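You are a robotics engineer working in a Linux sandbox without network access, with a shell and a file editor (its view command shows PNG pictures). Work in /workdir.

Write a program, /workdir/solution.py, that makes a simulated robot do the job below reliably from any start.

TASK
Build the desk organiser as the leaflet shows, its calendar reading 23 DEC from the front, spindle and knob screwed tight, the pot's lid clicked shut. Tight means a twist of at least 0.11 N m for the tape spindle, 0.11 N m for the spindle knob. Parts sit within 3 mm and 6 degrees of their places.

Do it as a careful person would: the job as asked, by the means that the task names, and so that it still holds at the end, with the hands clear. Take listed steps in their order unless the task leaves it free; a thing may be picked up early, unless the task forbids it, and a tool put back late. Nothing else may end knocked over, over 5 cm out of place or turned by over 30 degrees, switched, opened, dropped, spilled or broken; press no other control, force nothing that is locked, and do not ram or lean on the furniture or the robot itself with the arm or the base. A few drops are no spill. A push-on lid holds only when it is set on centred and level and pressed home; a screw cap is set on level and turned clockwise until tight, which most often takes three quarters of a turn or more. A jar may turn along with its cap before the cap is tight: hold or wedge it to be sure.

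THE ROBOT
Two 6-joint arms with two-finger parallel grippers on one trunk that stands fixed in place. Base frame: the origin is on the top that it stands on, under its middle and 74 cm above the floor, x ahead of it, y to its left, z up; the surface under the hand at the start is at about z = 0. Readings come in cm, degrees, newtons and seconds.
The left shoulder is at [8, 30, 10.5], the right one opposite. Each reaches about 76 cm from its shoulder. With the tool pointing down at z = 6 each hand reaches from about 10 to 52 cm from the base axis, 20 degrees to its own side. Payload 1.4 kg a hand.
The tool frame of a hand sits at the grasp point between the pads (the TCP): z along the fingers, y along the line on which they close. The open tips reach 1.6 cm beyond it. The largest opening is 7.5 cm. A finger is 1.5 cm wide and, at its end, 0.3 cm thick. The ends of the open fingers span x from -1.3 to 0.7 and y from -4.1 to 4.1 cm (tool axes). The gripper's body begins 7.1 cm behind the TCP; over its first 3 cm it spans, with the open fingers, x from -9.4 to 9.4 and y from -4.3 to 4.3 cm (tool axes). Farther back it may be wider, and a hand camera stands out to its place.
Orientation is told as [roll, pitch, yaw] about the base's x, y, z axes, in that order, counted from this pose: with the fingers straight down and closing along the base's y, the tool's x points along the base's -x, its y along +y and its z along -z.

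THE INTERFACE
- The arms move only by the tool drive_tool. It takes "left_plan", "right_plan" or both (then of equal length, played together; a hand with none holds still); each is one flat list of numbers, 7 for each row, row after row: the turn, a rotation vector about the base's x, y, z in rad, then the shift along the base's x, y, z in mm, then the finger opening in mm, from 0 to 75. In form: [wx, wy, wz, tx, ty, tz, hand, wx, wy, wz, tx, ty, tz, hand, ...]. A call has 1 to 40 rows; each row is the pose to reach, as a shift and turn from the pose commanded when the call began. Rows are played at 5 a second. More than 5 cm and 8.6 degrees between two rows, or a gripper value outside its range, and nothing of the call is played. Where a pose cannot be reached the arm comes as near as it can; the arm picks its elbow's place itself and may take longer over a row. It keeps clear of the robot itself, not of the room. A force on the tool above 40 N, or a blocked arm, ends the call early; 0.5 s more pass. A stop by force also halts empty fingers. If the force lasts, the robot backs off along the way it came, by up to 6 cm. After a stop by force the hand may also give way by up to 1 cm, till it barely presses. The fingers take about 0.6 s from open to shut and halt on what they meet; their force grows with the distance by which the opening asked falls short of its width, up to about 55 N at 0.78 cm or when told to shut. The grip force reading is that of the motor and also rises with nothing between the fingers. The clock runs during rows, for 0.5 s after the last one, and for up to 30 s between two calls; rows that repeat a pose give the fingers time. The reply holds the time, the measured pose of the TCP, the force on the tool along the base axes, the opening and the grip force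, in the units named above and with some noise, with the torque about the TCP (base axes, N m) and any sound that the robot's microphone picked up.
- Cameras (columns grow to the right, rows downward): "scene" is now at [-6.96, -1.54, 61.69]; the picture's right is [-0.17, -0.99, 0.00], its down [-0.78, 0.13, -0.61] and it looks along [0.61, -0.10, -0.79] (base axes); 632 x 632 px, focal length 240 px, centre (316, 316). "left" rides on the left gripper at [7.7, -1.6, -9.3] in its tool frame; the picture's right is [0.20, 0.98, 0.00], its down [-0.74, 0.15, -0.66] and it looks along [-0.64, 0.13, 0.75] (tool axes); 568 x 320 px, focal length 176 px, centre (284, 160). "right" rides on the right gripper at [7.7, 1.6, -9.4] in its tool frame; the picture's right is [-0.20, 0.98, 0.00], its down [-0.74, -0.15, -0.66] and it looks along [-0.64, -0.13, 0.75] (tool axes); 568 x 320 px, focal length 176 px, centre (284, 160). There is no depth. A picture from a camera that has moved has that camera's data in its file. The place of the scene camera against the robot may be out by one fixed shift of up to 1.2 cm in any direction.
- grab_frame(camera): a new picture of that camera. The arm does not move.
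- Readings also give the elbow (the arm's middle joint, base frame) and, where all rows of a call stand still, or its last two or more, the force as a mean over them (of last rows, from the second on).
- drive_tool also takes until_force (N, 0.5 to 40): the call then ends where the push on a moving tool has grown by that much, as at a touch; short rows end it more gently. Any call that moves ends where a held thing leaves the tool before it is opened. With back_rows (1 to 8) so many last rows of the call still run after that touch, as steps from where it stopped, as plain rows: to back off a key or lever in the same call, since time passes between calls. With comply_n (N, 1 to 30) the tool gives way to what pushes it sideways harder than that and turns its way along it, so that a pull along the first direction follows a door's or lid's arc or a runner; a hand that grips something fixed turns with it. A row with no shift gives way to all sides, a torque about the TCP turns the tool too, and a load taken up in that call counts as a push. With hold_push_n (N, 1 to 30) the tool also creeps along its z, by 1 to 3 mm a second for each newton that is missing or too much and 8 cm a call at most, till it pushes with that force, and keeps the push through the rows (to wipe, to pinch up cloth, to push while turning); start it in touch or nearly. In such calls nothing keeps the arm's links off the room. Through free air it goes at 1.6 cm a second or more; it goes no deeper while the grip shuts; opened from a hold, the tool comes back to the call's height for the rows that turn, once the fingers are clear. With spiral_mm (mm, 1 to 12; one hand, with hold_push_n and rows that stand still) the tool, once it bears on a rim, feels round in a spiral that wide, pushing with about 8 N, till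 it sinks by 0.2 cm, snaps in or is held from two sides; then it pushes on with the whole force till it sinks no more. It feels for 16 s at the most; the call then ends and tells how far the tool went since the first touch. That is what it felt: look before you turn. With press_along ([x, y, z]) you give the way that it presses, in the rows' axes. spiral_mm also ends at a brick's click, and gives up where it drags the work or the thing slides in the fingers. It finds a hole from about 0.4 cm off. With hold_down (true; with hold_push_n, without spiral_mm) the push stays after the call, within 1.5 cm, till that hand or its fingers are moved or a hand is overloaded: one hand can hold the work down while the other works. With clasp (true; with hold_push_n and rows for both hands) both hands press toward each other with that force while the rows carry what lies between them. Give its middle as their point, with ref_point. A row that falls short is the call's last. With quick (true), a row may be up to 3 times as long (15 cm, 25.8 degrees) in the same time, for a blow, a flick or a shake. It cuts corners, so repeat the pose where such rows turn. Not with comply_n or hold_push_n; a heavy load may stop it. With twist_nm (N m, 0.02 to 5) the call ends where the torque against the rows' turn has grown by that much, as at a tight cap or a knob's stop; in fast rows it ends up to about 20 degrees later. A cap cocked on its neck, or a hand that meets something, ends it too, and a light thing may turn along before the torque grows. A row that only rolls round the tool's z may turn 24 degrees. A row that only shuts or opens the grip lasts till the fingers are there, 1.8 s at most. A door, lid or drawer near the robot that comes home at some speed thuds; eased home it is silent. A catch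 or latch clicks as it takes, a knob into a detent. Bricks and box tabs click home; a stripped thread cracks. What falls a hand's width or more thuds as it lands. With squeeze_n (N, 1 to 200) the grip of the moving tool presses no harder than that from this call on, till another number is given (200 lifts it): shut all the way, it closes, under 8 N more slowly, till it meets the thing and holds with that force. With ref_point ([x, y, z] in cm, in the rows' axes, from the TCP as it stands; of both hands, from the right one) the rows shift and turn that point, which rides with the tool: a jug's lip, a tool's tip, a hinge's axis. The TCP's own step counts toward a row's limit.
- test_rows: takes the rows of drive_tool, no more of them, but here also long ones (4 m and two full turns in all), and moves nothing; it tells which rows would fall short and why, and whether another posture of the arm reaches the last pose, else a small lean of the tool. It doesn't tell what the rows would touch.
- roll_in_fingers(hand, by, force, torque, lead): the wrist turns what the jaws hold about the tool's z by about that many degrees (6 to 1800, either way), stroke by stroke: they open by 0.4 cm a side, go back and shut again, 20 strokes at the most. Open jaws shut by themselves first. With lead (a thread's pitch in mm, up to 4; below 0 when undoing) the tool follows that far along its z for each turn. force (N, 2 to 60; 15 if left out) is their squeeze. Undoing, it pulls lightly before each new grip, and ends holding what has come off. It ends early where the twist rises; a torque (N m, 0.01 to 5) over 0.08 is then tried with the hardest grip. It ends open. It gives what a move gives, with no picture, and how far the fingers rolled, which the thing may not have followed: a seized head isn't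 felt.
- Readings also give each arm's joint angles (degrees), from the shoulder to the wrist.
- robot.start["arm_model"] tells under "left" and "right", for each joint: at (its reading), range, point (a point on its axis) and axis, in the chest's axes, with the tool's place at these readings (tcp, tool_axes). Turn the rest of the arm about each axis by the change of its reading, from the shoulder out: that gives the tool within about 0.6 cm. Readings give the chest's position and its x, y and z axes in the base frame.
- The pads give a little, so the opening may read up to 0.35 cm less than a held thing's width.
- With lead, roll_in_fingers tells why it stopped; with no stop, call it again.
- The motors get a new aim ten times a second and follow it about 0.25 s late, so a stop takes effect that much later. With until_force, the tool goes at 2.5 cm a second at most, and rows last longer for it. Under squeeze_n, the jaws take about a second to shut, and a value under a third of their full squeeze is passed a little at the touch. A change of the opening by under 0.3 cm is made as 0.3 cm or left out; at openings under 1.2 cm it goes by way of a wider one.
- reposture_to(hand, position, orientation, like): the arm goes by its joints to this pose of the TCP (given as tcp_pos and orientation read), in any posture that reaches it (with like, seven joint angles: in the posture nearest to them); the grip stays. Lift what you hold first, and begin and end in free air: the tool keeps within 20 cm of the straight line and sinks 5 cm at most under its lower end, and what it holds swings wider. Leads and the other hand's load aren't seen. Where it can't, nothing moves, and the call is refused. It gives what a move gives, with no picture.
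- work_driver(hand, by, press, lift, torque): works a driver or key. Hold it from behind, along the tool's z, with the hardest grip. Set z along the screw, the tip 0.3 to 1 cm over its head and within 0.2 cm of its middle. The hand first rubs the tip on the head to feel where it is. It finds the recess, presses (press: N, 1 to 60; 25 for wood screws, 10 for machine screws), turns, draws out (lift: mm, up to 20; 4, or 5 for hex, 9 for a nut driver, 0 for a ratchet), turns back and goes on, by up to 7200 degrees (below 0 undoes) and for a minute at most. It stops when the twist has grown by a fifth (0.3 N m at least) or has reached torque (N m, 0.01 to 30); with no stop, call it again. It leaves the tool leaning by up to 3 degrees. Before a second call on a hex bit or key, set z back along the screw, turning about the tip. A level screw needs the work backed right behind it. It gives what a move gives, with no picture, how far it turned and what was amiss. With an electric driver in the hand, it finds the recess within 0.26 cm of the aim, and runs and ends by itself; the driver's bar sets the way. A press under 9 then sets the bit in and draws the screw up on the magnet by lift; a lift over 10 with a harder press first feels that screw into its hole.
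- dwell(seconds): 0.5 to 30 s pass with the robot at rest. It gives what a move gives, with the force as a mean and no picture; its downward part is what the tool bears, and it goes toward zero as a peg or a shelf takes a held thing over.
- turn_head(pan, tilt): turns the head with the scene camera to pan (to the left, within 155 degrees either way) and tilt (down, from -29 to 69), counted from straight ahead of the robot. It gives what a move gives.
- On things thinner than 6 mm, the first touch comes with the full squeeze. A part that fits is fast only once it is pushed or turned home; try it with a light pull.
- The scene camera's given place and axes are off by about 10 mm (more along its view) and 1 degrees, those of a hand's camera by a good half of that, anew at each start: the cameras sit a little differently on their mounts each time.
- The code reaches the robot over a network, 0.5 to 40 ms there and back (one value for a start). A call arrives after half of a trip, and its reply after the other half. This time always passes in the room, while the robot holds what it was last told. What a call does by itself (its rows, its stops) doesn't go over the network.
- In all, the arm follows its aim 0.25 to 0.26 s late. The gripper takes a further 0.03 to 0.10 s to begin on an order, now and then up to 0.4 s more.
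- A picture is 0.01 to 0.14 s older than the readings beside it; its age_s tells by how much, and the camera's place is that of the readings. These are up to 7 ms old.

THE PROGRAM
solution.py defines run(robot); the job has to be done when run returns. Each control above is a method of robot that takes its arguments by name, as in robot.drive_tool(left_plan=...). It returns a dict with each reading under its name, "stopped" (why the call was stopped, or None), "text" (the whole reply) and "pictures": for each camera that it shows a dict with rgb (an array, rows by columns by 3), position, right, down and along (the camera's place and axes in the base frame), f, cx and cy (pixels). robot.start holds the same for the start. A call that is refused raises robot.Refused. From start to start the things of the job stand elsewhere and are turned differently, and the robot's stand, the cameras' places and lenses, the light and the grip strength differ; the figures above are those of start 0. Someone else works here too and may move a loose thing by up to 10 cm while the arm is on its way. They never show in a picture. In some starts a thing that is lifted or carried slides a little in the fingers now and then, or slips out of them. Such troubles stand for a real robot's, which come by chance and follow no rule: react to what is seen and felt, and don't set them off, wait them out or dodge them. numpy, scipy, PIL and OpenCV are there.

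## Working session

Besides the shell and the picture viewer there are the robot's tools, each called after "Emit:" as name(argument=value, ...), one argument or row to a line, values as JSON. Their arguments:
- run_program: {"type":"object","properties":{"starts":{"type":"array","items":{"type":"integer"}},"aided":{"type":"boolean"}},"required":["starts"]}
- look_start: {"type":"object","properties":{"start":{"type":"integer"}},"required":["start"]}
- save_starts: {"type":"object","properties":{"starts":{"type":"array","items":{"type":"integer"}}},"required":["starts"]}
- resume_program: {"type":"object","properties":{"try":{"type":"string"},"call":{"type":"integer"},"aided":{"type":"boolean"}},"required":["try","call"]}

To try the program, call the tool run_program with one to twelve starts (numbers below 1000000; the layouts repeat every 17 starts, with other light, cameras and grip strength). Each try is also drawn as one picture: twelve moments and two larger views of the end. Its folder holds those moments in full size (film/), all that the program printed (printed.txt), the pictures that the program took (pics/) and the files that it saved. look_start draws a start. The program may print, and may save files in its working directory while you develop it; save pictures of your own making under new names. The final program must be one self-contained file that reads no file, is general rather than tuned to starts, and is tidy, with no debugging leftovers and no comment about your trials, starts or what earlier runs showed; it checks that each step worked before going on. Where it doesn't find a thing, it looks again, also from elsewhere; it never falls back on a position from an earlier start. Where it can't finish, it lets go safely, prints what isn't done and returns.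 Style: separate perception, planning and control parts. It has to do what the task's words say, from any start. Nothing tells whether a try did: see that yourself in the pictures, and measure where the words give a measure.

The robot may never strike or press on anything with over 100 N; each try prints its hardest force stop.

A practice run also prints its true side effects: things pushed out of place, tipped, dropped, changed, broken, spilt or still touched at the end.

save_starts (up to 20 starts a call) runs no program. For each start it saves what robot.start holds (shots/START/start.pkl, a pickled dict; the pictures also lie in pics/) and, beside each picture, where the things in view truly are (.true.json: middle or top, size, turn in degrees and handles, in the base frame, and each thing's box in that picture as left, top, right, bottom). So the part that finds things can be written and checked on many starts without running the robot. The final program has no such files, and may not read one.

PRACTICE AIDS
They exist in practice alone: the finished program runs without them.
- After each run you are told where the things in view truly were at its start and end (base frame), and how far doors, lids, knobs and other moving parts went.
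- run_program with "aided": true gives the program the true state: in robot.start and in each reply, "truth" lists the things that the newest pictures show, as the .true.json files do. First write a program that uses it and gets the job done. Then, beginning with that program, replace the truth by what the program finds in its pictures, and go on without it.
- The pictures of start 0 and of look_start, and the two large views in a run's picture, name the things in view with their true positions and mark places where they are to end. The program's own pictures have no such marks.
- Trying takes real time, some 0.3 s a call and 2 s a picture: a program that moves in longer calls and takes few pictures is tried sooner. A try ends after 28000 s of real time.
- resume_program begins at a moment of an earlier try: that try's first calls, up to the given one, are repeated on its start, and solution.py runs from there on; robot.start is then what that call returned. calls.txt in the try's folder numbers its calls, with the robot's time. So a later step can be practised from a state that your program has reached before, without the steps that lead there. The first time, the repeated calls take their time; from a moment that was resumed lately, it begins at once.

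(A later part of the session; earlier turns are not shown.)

View /workdir/v/a.png

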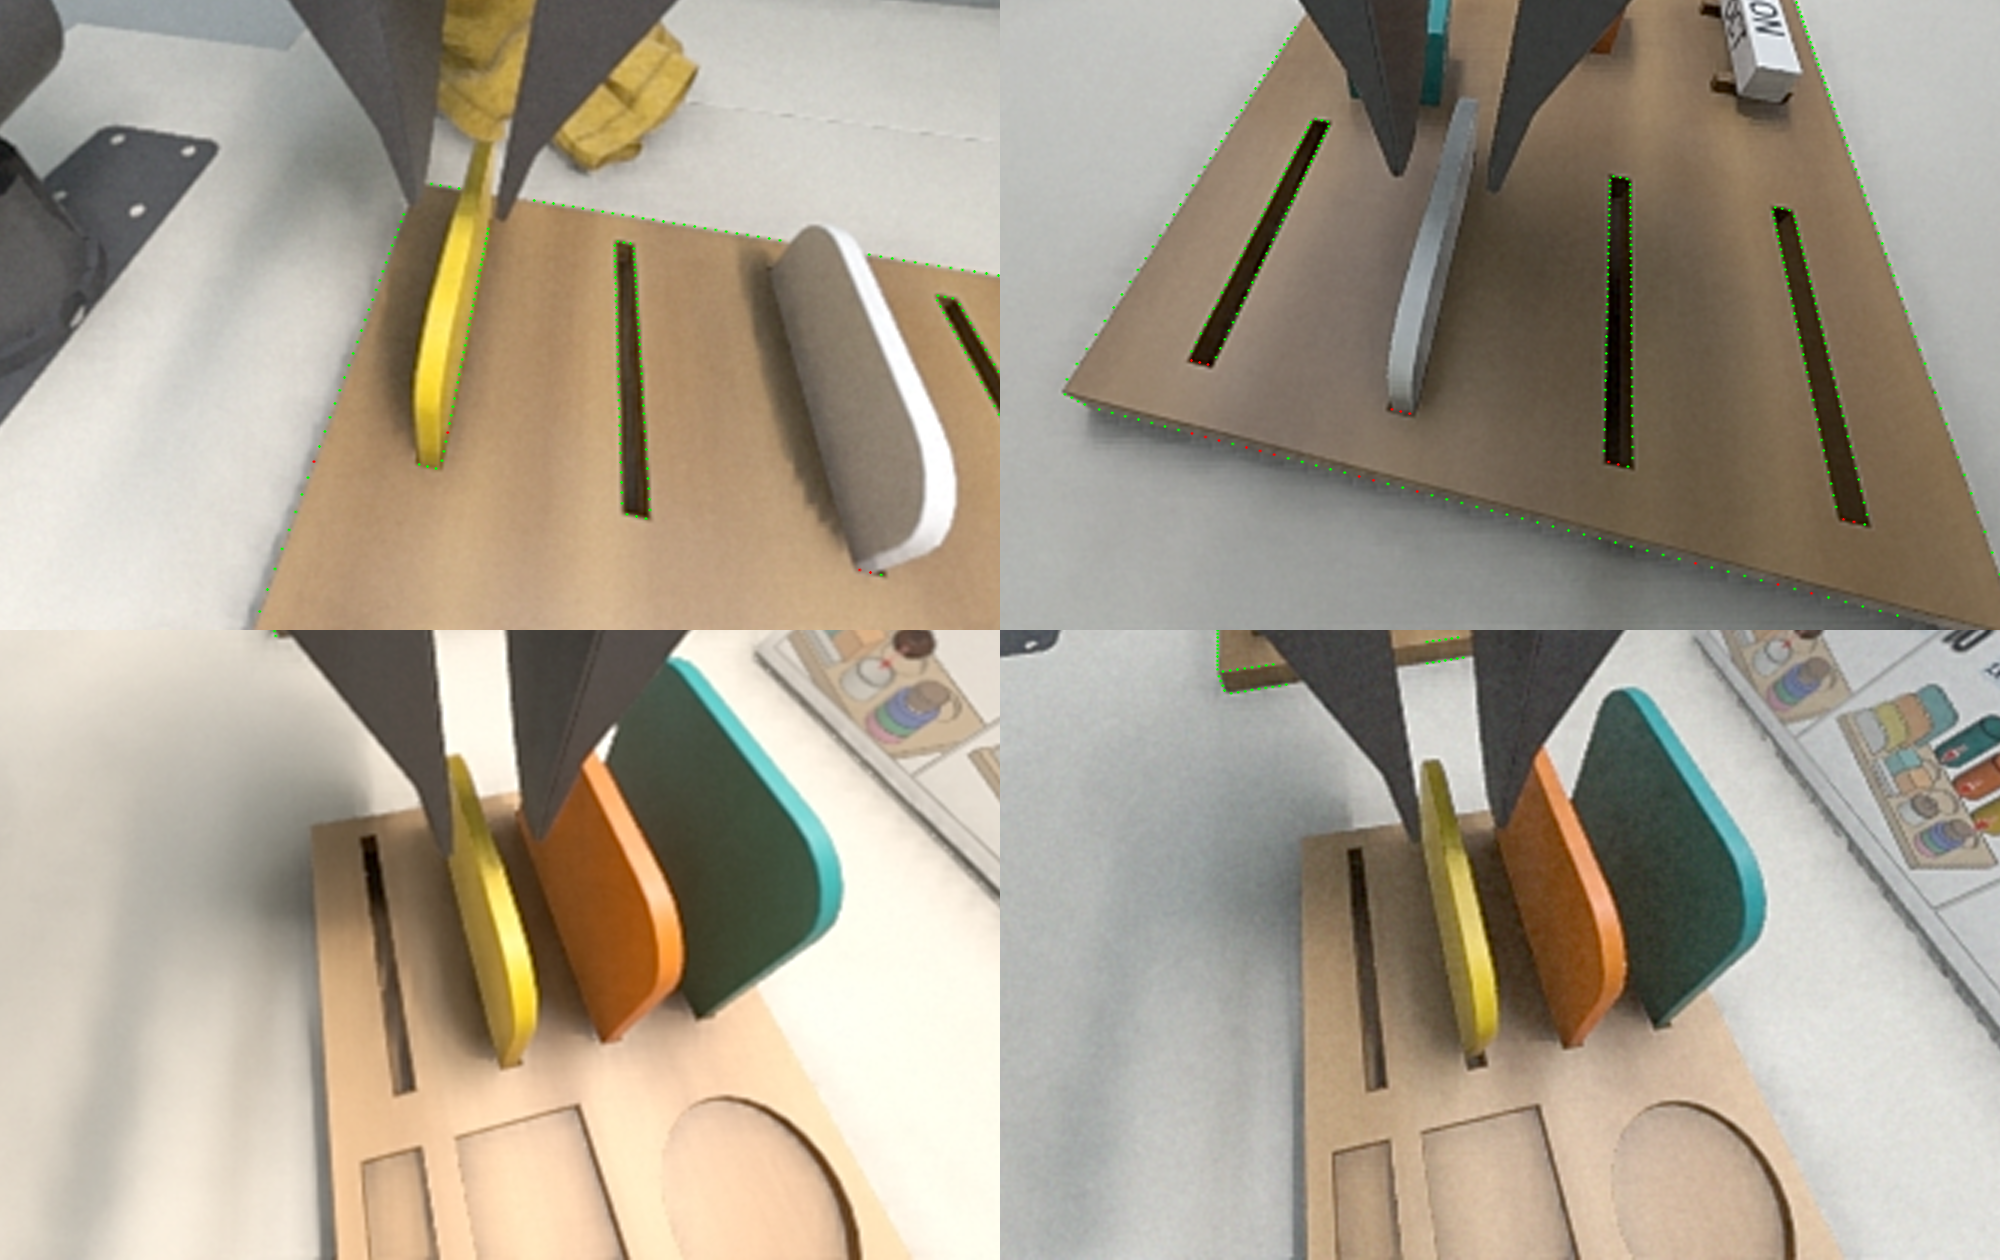

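```bash
cd /workdir; wc -l src/*.py exp/trace.py; cat mk.sh b.sh; cat src/00_head.py src/10_geometry.py
```

```text
    11 src/00_head.py
   159 src/10_geometry.py
   109 src/20_shapes.py
    42 src/24_gripper.py
   173 src/25_kit.py
   255 src/30_vision.py
   167 src/35_belief.py
   420 src/40_world.py
   171 src/50_routes.py
   180 src/55_moves.py
   139 src/60_arm.py
   343 src/70_job.py
    86 exp/trace.py
  2255 total
#!/bin/bash
# usage: mk.sh ['python lines appended']  -> development build of solution.py
cd /workdir; ./b.sh src/*.py exp/trace.py; printf '%s\n' "$1" >> solution.py; python3 -m py_compile solution.py
#!/bin/bash
# usage: b.sh files... -> solution.py
cd /workdir; : > solution.py; first=1
for f in "$@"; do [ $first = 1 ] || printf '\n\n' >> solution.py; first=0; cat $f >> solution.py; done
python3 -m py_compile solution.py
import collections
import functools
import itertools
import math

import cv2
import numpy as np
from scipy import ndimage
from scipy.sparse.csgraph import dijkstra
from scipy.spatial import ConvexHull
from scipy.spatial.transform import Rotation
# ---------------------------------------------------------------------------
# Geometry (cm and radians; poses are 4 x 4 matrices)
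# ---------------------------------------------------------------------------

DEG = math.pi / 180
X, Y, Z = np.eye(3)
TOOL_DOWN = np.diag([-1.0, 1.0, -1.0])


def unit(v):
    v = np.asarray(v, float)
    return v / np.maximum(np.linalg.norm(v, axis=-1, keepdims=True), 1e-12)


def norm(v):
    return float(np.linalg.norm(v))


def rot(vector):
    return cv2.Rodrigues(np.asarray(vector, float))[0]


def rotvec(matrix):
    return Rotation.from_matrix(matrix[:3, :3]).as_rotvec()


def rot_about(axis, angle):
    i, j = (axis + 1) % 3, (axis + 2) % 3
    r = np.zeros(np.shape(angle) + (3, 3))
    r[..., axis, axis] = 1
    r[..., i, i] = r[..., j, j] = np.cos(angle)
    r[..., j, i] = np.sin(angle)
    r[..., i, j] = -r[..., j, i]
    return r


rot_x, rot_y, rot_z = (functools.partial(rot_about, axis) for axis in range(3))


def rot_between(a, b):
    """The shortest turn that takes direction a to direction b."""
    axis = np.cross(unit(a), unit(b))
    return rot(unit(axis) * math.atan2(norm(axis), unit(a) @ unit(b)))


def pose(position=(0, 0, 0), rotation=np.eye(3)):
    t = np.zeros(np.broadcast_shapes(np.shape(position)[:-1], rotation.shape[:-2]) + (4, 4))
    t[..., :3, :3], t[..., :3, 3], t[..., 3, 3] = rotation, position, 1
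    return t


def inverse(t):
    return pose(-t[:3, :3].T @ t[:3, 3], t[:3, :3].T)


def apply(t, points):
    return np.asarray(points, float) @ t[:3, :3].T + t[:3, 3]


def apply_each(poses, points):
    return points @ poses[:, :3, :3].swapaxes(1, 2) + poses[:, None, :3, 3]


def shifted(t, shift):
    return pose(t[..., :3, 3] + shift, t[..., :3, :3])


def turned(t, rotation, about):
    """Pose t turned about a point."""
    return pose(about + rotation @ (t[:3, 3] - about), rotation @ t[:3, :3])


def nudged(t, step):
    """Pose t moved by a shift and a turn, both in its own axes."""
    return t @ pose(step[:3], rot(step[3:]))


def difference(a, b):
    """The step that nudges pose a into pose b."""
    d = inverse(a) @ b
    return np.r_[d[:3, 3], rotvec(d)]


def adjoint(t):
    """Carries a nudge of pose t over to the axes that t is given in."""
    r = t[:3, :3]
    return np.block([[r, np.cross(np.eye(3), t[:3, 3]) @ r], [0 * r, r]])


def between(a, b, share):
    return nudged(a, share * difference(a, b))


def yaw_of(t):
    return math.atan2(t[1, 0], t[0, 0])


def wrap(angle, period=2 * math.pi):
    return (angle + period / 2) % period - period / 2


def angle_between(a, b):
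    return math.acos(float(np.clip(unit(a) @ unit(b), -1, 1)))


def hand_pose(position, yaw=0.0, lean=0.0):
    """A tool pose; lean swings the fingers from straight down toward the heading."""
    return pose(position, rot_z(yaw) @ rot_y(-lean) @ TOOL_DOWN)


class Chain:
    """Kinematics of one arm: turret, shoulder, elbow, wrist pitch, wrist yaw and roll."""

    SHOULDER = np.array([2.0, 0.0, 10.49])
    UPPER, FORE, WRIST = 26.4, 25.22, 7.4
    TOOL = np.array([4.4, 0.0, 16.634])
    BEND = 13.77 * DEG
    LOW = np.array([-120, -60, 32, -87, -70, -117]) * DEG
    HIGH = np.array([120, 100, 160, 87.5, 70, 117]) * DEG

    def __init__(self, foot):
        self.foot = np.array([foot[0], foot[1], 0.0])

    def frames(self, joints):
        """Points on the six joint axes, the axes, and the tool pose."""
        q = np.moveaxis(joints, -1, 0)
        turret = rot_z(q[0])
        shoulder = self.foot + turret @ self.SHOULDER
        elbow = shoulder + turret @ rot_y(q[1]) @ Z * self.UPPER
        wrist = elbow + turret @ rot_y(q[1] + q[2] - self.BEND) @ Z * self.FORE
        pitched = turret @ rot_y(q[1] + q[2] + q[3])
        centre = wrist + pitched @ Z * self.WRIST
        rotation = pitched @ rot_x(q[4]) @ rot_z(q[5])
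        side = turret @ Y
        points = np.stack([self.foot + 0 * side, shoulder, elbow, wrist, centre, centre], -2)
        axes = np.stack([turret @ Z, side, side, side, pitched @ X, rotation @ Z], -2)
        return points, axes, pose(centre + rotation @ self.TOOL, rotation)

    def forward(self, joints):
        return self.frames(joints)[2]

    def solve(self, tool):
        """Joint angles for a tool pose; beyond its length the arm is stretched."""
        x, y, z = np.moveaxis(tool[..., :3, 3] - tool[..., :3, :3] @ self.TOOL - self.foot, -1, 0)
        turret = np.arctan2(y, x)
        r = rot_z(-turret) @ tool[..., :3, :3]
        pitch = np.arctan2(r[..., 0, 2], r[..., 2, 2]) % (2 * math.pi)
        out = np.hypot(x, y) - self.SHOULDER[0] - self.WRIST * np.sin(pitch)
        up = z - self.SHOULDER[2] - self.WRIST * np.cos(pitch)
        cosine = (out ** 2 + up ** 2 - self.UPPER ** 2 - self.FORE ** 2) / (2 * self.UPPER * self.FORE)
        bend = np.arccos(np.clip(cosine, -1, 1))
        shoulder = np.arctan2(out, up) - np.arctan2(self.FORE * np.sin(bend), self.UPPER + self.FORE * np.cos(bend))
        elbow = bend + self.BEND
        return np.stack([turret, shoulder, elbow, pitch - shoulder - elbow,
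                         -np.arcsin(np.clip(r[..., 1, 2], -1, 1)), np.arctan2(r[..., 1, 0], r[..., 1, 1])], -1)

    def margin(self, joints):
        """How far the nearest joint is from its end; below zero when out of reach."""
        return np.minimum(joints - self.LOW, self.HIGH - joints).min(-1)
```

```bash
cd /workdir; cat src/70_job.py
```

```text
# ---------------------------------------------------------------------------
# Control: looking round, and handling the parts
# ---------------------------------------------------------------------------

SCREW_SQUEEZE, RUN_DOWN_TWIST, PROOF_TWIST = 32, 0.15, 0.19


class Scout:
    """Takes the pictures. One arm works at a time, while the other waits aside."""

    def __init__(self, robot, world, arms):
        self.robot, self.world, self.arms = robot, world, arms
        self.busy = None

    def use(self, side):
        if self.busy not in (None, side):
            self.arms[self.busy].park()
        self.busy = side
        return self.arms.get(side)

    def take(self, camera):
        return self.world.see(camera, self.robot.grab_frame(camera=camera)["pictures"][camera])

    def look(self, camera):
        view = self.take(camera)
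        if self.world.missing():
            self.world.search(view)
        trace_view(self.world, view)
        return view

    def overlook(self):
        self.use(None)
        self.world.search(self.look("scene"))

    def begin(self):
        """Gets the arms out of the way and takes stock of the table."""
        for side, arm in self.arms.items():
            arm.move(hand_pose(np.r_[arm.hand.pose[:2, 3], 15], 0, 6 * DEG))
            arm.park()
            self.take(side)
        self.overlook()

    def visit(self, thing, target, earlier):
        """Looks at a point from close by, and from elsewhere than before."""
        side, joints = plan_view(self.world, thing, target, earlier, self.busy)
        trace("view", thing.name, target, side)
        if side is None:
            self.world.searched += np.linalg.norm(self.world.ground - target, axis=1) < 6
            earlier.append(target)
            return
        self.use(side).travel(joints, WIDEST)
        self.look(side)
        earlier.append(self.world.cameras[side].pose[:3, 3])

    def locate(self, part):
        """Looks round until the things have been made out, this part above all."""
        world, earlier = self.world, collections.defaultdict(list)
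        for _ in range(24):
            thing, target = next_sight(world, part, self.busy)
            if thing is None:
                return
            self.visit(thing, target, earlier[thing])
            if len(earlier[thing]) % 3 == 0:
                thing.doubted()
                if not thing.known:
                    self.overlook()
        if not (world.base.known and part.known and part.sure and part.legible):
            raise Setback(f"the {part.name if world.base.known else 'base'} was not found")


class Fitter:
    """Picks parts up, puts them down and fastens them, and checks each of these steps."""

    def __init__(self, world, scout):
        self.world, self.scout = world, scout

    def grip(self, part, move):
        arm, planned = self.scout.use(move.side), part.pose
        tool = planned @ move.grasp
        lift = way_out_length(part, planned, tool) * way_out(tool)
        arm.travel(arm.hand.joints_for(shifted(tool, lift)), min(move.width + 2 * PICK_GAP, WIDEST))
        scene = {thing: thing.pose[:3, 3] for thing in self.world.known()}
        self.scout.look(arm.side)
        shift = difference(planned, part.pose)
        trace("pick", part.name, "seen", part.seen == self.world.looks, shift[:3], shift[3:] / DEG)
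        if norm(shift[3:]) > 15 * DEG or any(not t.known or norm(t.pose[:3, 3] - at) > 1.2 for t, at in scene.items()):
            raise Setback("something has moved")
        if part.seen != self.world.looks:
            part.sure = False
            raise Setback(f"the {part.name} was not made out")
        tool = part.pose @ move.grasp
        arm.settle(shifted(tool, lift), 0.3)
        arm.move(shifted(tool, 0.1 * Z), 1.0)
        arm.settle(tool, 0.15)
        arm.grip(part.kind.squeeze)
        trace("gripped", arm.hand.opening, move.width)
        if not -0.5 < arm.hand.opening - move.width < 0.3:
            arm.withdraw(part, move.width + 2 * PICK_GAP)
            part.unsettle()
            raise Setback(f"the fingers missed the {part.name}")
        return arm

    def pick(self, part, move):
        arm = self.grip(part, move)
        self.world.grasped(part, arm.hand, move.grasp)
        arm.snapped = False
        arm.move(shifted(arm.hand.pose, 2.5 * Z), 0.8)

    def watch(self, arm, part):
        """Looks how the held part sits in the fingers."""
        part.loosen(part.play(inverse(part.local), 0.05, 0.01, 0.3, 1.0))
        self.scout.look(arm.side)
        shift, angle = seat_error(self.world, part)
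        trace("held", part.seen == self.world.looks, self.world.base.seen == self.world.looks, shift, angle / DEG)

    def carry(self, part, move, goal):
        """Brings the held part to a pose in the air; the plan must still hold when it is there."""
        arm = self.scout.use(move.side)
        arm.travel(arm.hand.joints_for(goal @ inverse(part.local)))
        scene = {thing: thing.pose[:3, 3] for thing in self.world.known() if thing is not part}
        self.watch(arm, part)
        if self.world.base.misses:
            self.watch(arm, part)
        if any(not thing.known or norm(thing.pose[:3, 3] - at) > 1.2 for thing, at in scene.items()):
            raise Setback("something has moved")
        slide = difference(move.grasp, inverse(part.local))
        if norm(slide[:3]) > 0.45 or norm(slide[3:]) > 6 * DEG:
            raise Setback(f"the {part.name} has slid in the fingers")
        return arm

    def let_go(self, arm, part, opening):
        arm.ease()
        part.detach()
        part.loosen(part.play(np.eye(4), 0.08, 0.08, 1.0, 1.0))
        arm.withdraw(part, opening)
        self.scout.look(arm.side)
        part.sure = part.seen == self.world.looks
        shift, angle = seat_error(self.world, part)
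        trace("released", part.sure, shift, angle / DEG)

    def set_down(self, part, move):
        arm = self.carry(part, move, shifted(move.spot, 2 * Z))
        arm.move(shifted(move.spot, 0.4 * Z) @ inverse(part.local), 0.8)
        arm.glide(shifted(move.spot, -0.1 * Z) @ inverse(part.local), 0.2)
        self.let_go(arm, part, move.width + 2 * PICK_GAP)

    def put_back(self, part):
        """Returns a held part to where it was taken; failing that, lowers it where it is."""
        side = next(side for side in SIDES if self.world.hands[side] is part.holder)
        try:
            self.set_down(part, Move(side, inverse(part.local), part.held_width, None, part.origin))
        except Setback:
            if part.holder:
                arm, height = self.scout.arms[side], apply(part.pose, part.shape.corners)[:, 2].min()
                arm.glide(shifted(arm.hand.pose, -height * Z), 0.5, math.pi, until_force=12)
                self.let_go(arm, part, part.held_width + 2 * PICK_GAP)

    def insert(self, part, move):
        """Sets the part into its well or on its stud; where it meets a rim, it rubs it into the opening."""
        world, entry = self.world, part.kind.entry

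        def place_at(height):
            return shifted(seat_pose(world, part) @ move.spin, height * Z)

        def tool_at(height):
            return place_at(height) @ inverse(part.local)

        def below(height):
            arm.hand.strain()
            self.watch(arm, part)
            return seat_error(world, part)[0][2] < height

        def rub(height, sweep, drift):
            arm.rub(tool_at(height), sweep * world.base.pose[:3, 1], drift * world.base.pose[:3, 0])
            trace("rubbed", seat_error(world, part)[0])

        arm = self.carry(part, move, place_at(entry + 2.0))
        for _ in range(3):
            arm.move(tool_at(entry + 0.5), 0.8)
            self.watch(arm, part)
            arm.settle(tool_at(entry + 0.4), 0.07, apply(part.local, part.shape.corners[:, 2].min() * Z), 0.3)
            trace("aim", seat_error(world, part)[0], difference(tool_at(entry), arm.hand.pose)[3:] / DEG)
            arm.glide(tool_at(entry - 0.55), 0.15)
            trace("probe", entry, seat_error(world, part)[0])
            if below(entry - ENTERED):
                break
            rub(entry - 0.5, 0.4, 0.2)
            if below(entry - ENTERED):
                break
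        else:
            arm.move(tool_at(entry + 2.0), 0.8)
            raise Setback(f"the {part.name} did not go in")
        if not part.kind.fastening and seat_error(world, part)[0][2] > 0.12:
            arm.glide(tool_at(-0.1), 0.4)
            trace("down", seat_error(world, part)[0])
            if seat_error(world, part)[0][2] > 0.2:
                rub(-0.2, 0.2, 0.15)
        return arm

    def stroke(self, arm, part, grasp, proof):
        """Turns the gripped part clockwise; tells whether the twist rose, and how far it went."""
        before, path = arm.hand.pose, screw_stroke(self.world, arm.side, part, grasp, -1)
        if proof:
            free = arm.play(path[:13], 3.0, 4 * DEG, twist_nm=PROOF_TWIST)
        else:
            free = arm.play(path, 3.0, 8 * DEG, twist_nm=RUN_DOWN_TWIST)
        angle = -yaw_of(arm.hand.pose @ inverse(before)) % (2 * math.pi)
        angle = angle if angle < 300 * DEG else 0.0
        part.local = shifted(part.local, -PITCH * angle / (2 * math.pi) * Z)
        part.loosen(doubt(0.01, 0.04, 0.1, 0))
        self.world.base.loosen(doubt(0.1, 0, 0, 0.6))
        trace("turned", angle / DEG, free, arm.hand.joints[5] / DEG)
        return not free

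    def screw(self, arm, part, move):
        """Runs the gripped part down its stud, stroke by stroke, and proves it with a harder twist."""
        world, opening = self.world, move.width + 2 * PICK_GAP
        arm.ease()
        grasp, proof = inverse(part.pose) @ arm.hand.pose, False
        world.threaded(part)
        for _ in range(16):
            stiff = self.stroke(arm, part, grasp, proof)
            if proof and stiff:
                part.fastened = True
                break
            grasp, proof, arm.opening = move.grasp, stiff, opening
            back = screw_stroke(world, arm.side, part, grasp, 1)
            arm.play(back[:14] if proof else back, 4.0, 24 * DEG, pause=True, quick=True)
            arm.relax()
            self.scout.look(arm.side)
            trace("stroke", part.seen == world.looks, seat_error(world, part)[0], world.base.pose[:3, 3], yaw_of(world.base.pose) / DEG)
            arm.grip(SCREW_SQUEEZE)
            if abs(arm.hand.opening - move.width) > 0.4:
                part.unsettle()
                break
        arm.withdraw(part, opening)
        self.scout.look(arm.side)
        shift, angle = seat_error(self.world, part)
        trace("screwed", part.seen == world.looks, shift, angle / DEG)

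    def click(self, arm, part, move):
        """Presses the gripped lid down until it is heard to snap home."""
        arm.grip(FIRM)
        for depth in (2.5, 4.0):
            if not arm.snapped:
                arm.press(arm.hand.pose, depth, 32)
        part.fastened = arm.snapped
        self.let_go(arm, part, move.width + 2 * PICK_GAP)

    def advance(self, part):
        """Takes the part one step nearer to being in its seat and fast."""
        world, fasten = self.world, self.screw if part.kind.fastening == "screw" else self.click
        self.scout.locate(part)
        world.review(part)
        if part.done:
            return
        move = MovePlanner(world, part).first_move()
        if move is None:
            raise Setback(f"there is no way to take the {part.name} to its place")
        trace_move(self, part, move)
        if part.seated:
            return fasten(self.grip(part, move), part, move)
        if not part.holder:
            self.pick(part, move)
        if move.spot is not None:
            self.set_down(part, move)
        elif part.kind.fastening:
            fasten(self.insert(part, move), part, move)
        else:
            self.let_go(self.insert(part, move), part, move.width + 2 * RELEASE_GAP)


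# ---------------------------------------------------------------------------
# The job
# ---------------------------------------------------------------------------

ROUNDS_A_PART = 12


class Job:
    def __init__(self, robot):
        self.world = World(robot.start)
        self.arms = {side: Arm(robot, self.world, side) for side in SIDES}
        self.scout = Scout(robot, self.world, self.arms)
        self.fitter = Fitter(self.world, self.scout)
        self.parts = [self.world.things[kind.name] for kind in PARTS]
        self.rounds = collections.Counter()

    def next_part(self):
        """The part in hand, else the first one in the leaflet's order that is not done."""
        return min((part for part in self.parts if not part.done), key=lambda part: not part.holder, default=None)

    def install(self, part):
        """Works on one part until it has been seen to sit in its place."""
        trouble = None
        while self.rounds[part] < ROUNDS_A_PART:
            self.rounds[part] += 1
            try:
                self.fitter.advance(part)
            except Setback as setback:
                trouble = setback
                trace("SETBACK", setback)
            else:
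                if part.done:
                    self.world.review(part)
            if part.done:
                return
        raise Setback(f"the {part.name} could not be fitted" + (f": {trouble}" if trouble else ""))

    def inspect(self):
        """Looks over the organiser once more, and checks each part's seat."""
        earlier = []
        for x in (-10, 0, 10):
            self.scout.visit(self.world.base, apply(self.world.base.pose, (x, 0, 4)), earlier)
        for part in self.parts:
            if part.known:
                self.world.review(part)
                trace("final", part.name, part.seen > self.world.looks - 3, seat_error(self.world, part)[0], seat_error(self.world, part)[1] / DEG)

    def assemble(self):
        while self.next_part():
            self.install(self.next_part())
            if not self.next_part():
                self.inspect()

    def finish(self):
        """Empties the hands and takes them away."""
        for part in self.parts:
            if part.holder:
                self.fitter.put_back(part)
        self.scout.use(None)


def run(robot):
    job = Job(robot)
    for stage in ((job.scout.begin, job.assemble), (job.finish,)):
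        try:
            for step in stage:
                step()
        except (Setback, robot.Refused) as trouble:
            print(f"Stopped: {trouble}.")
    undone = [part.name for part in job.parts if not part.done]
    print(f"Not done: {', '.join(undone)}." if undone else "The organiser is built.")
```

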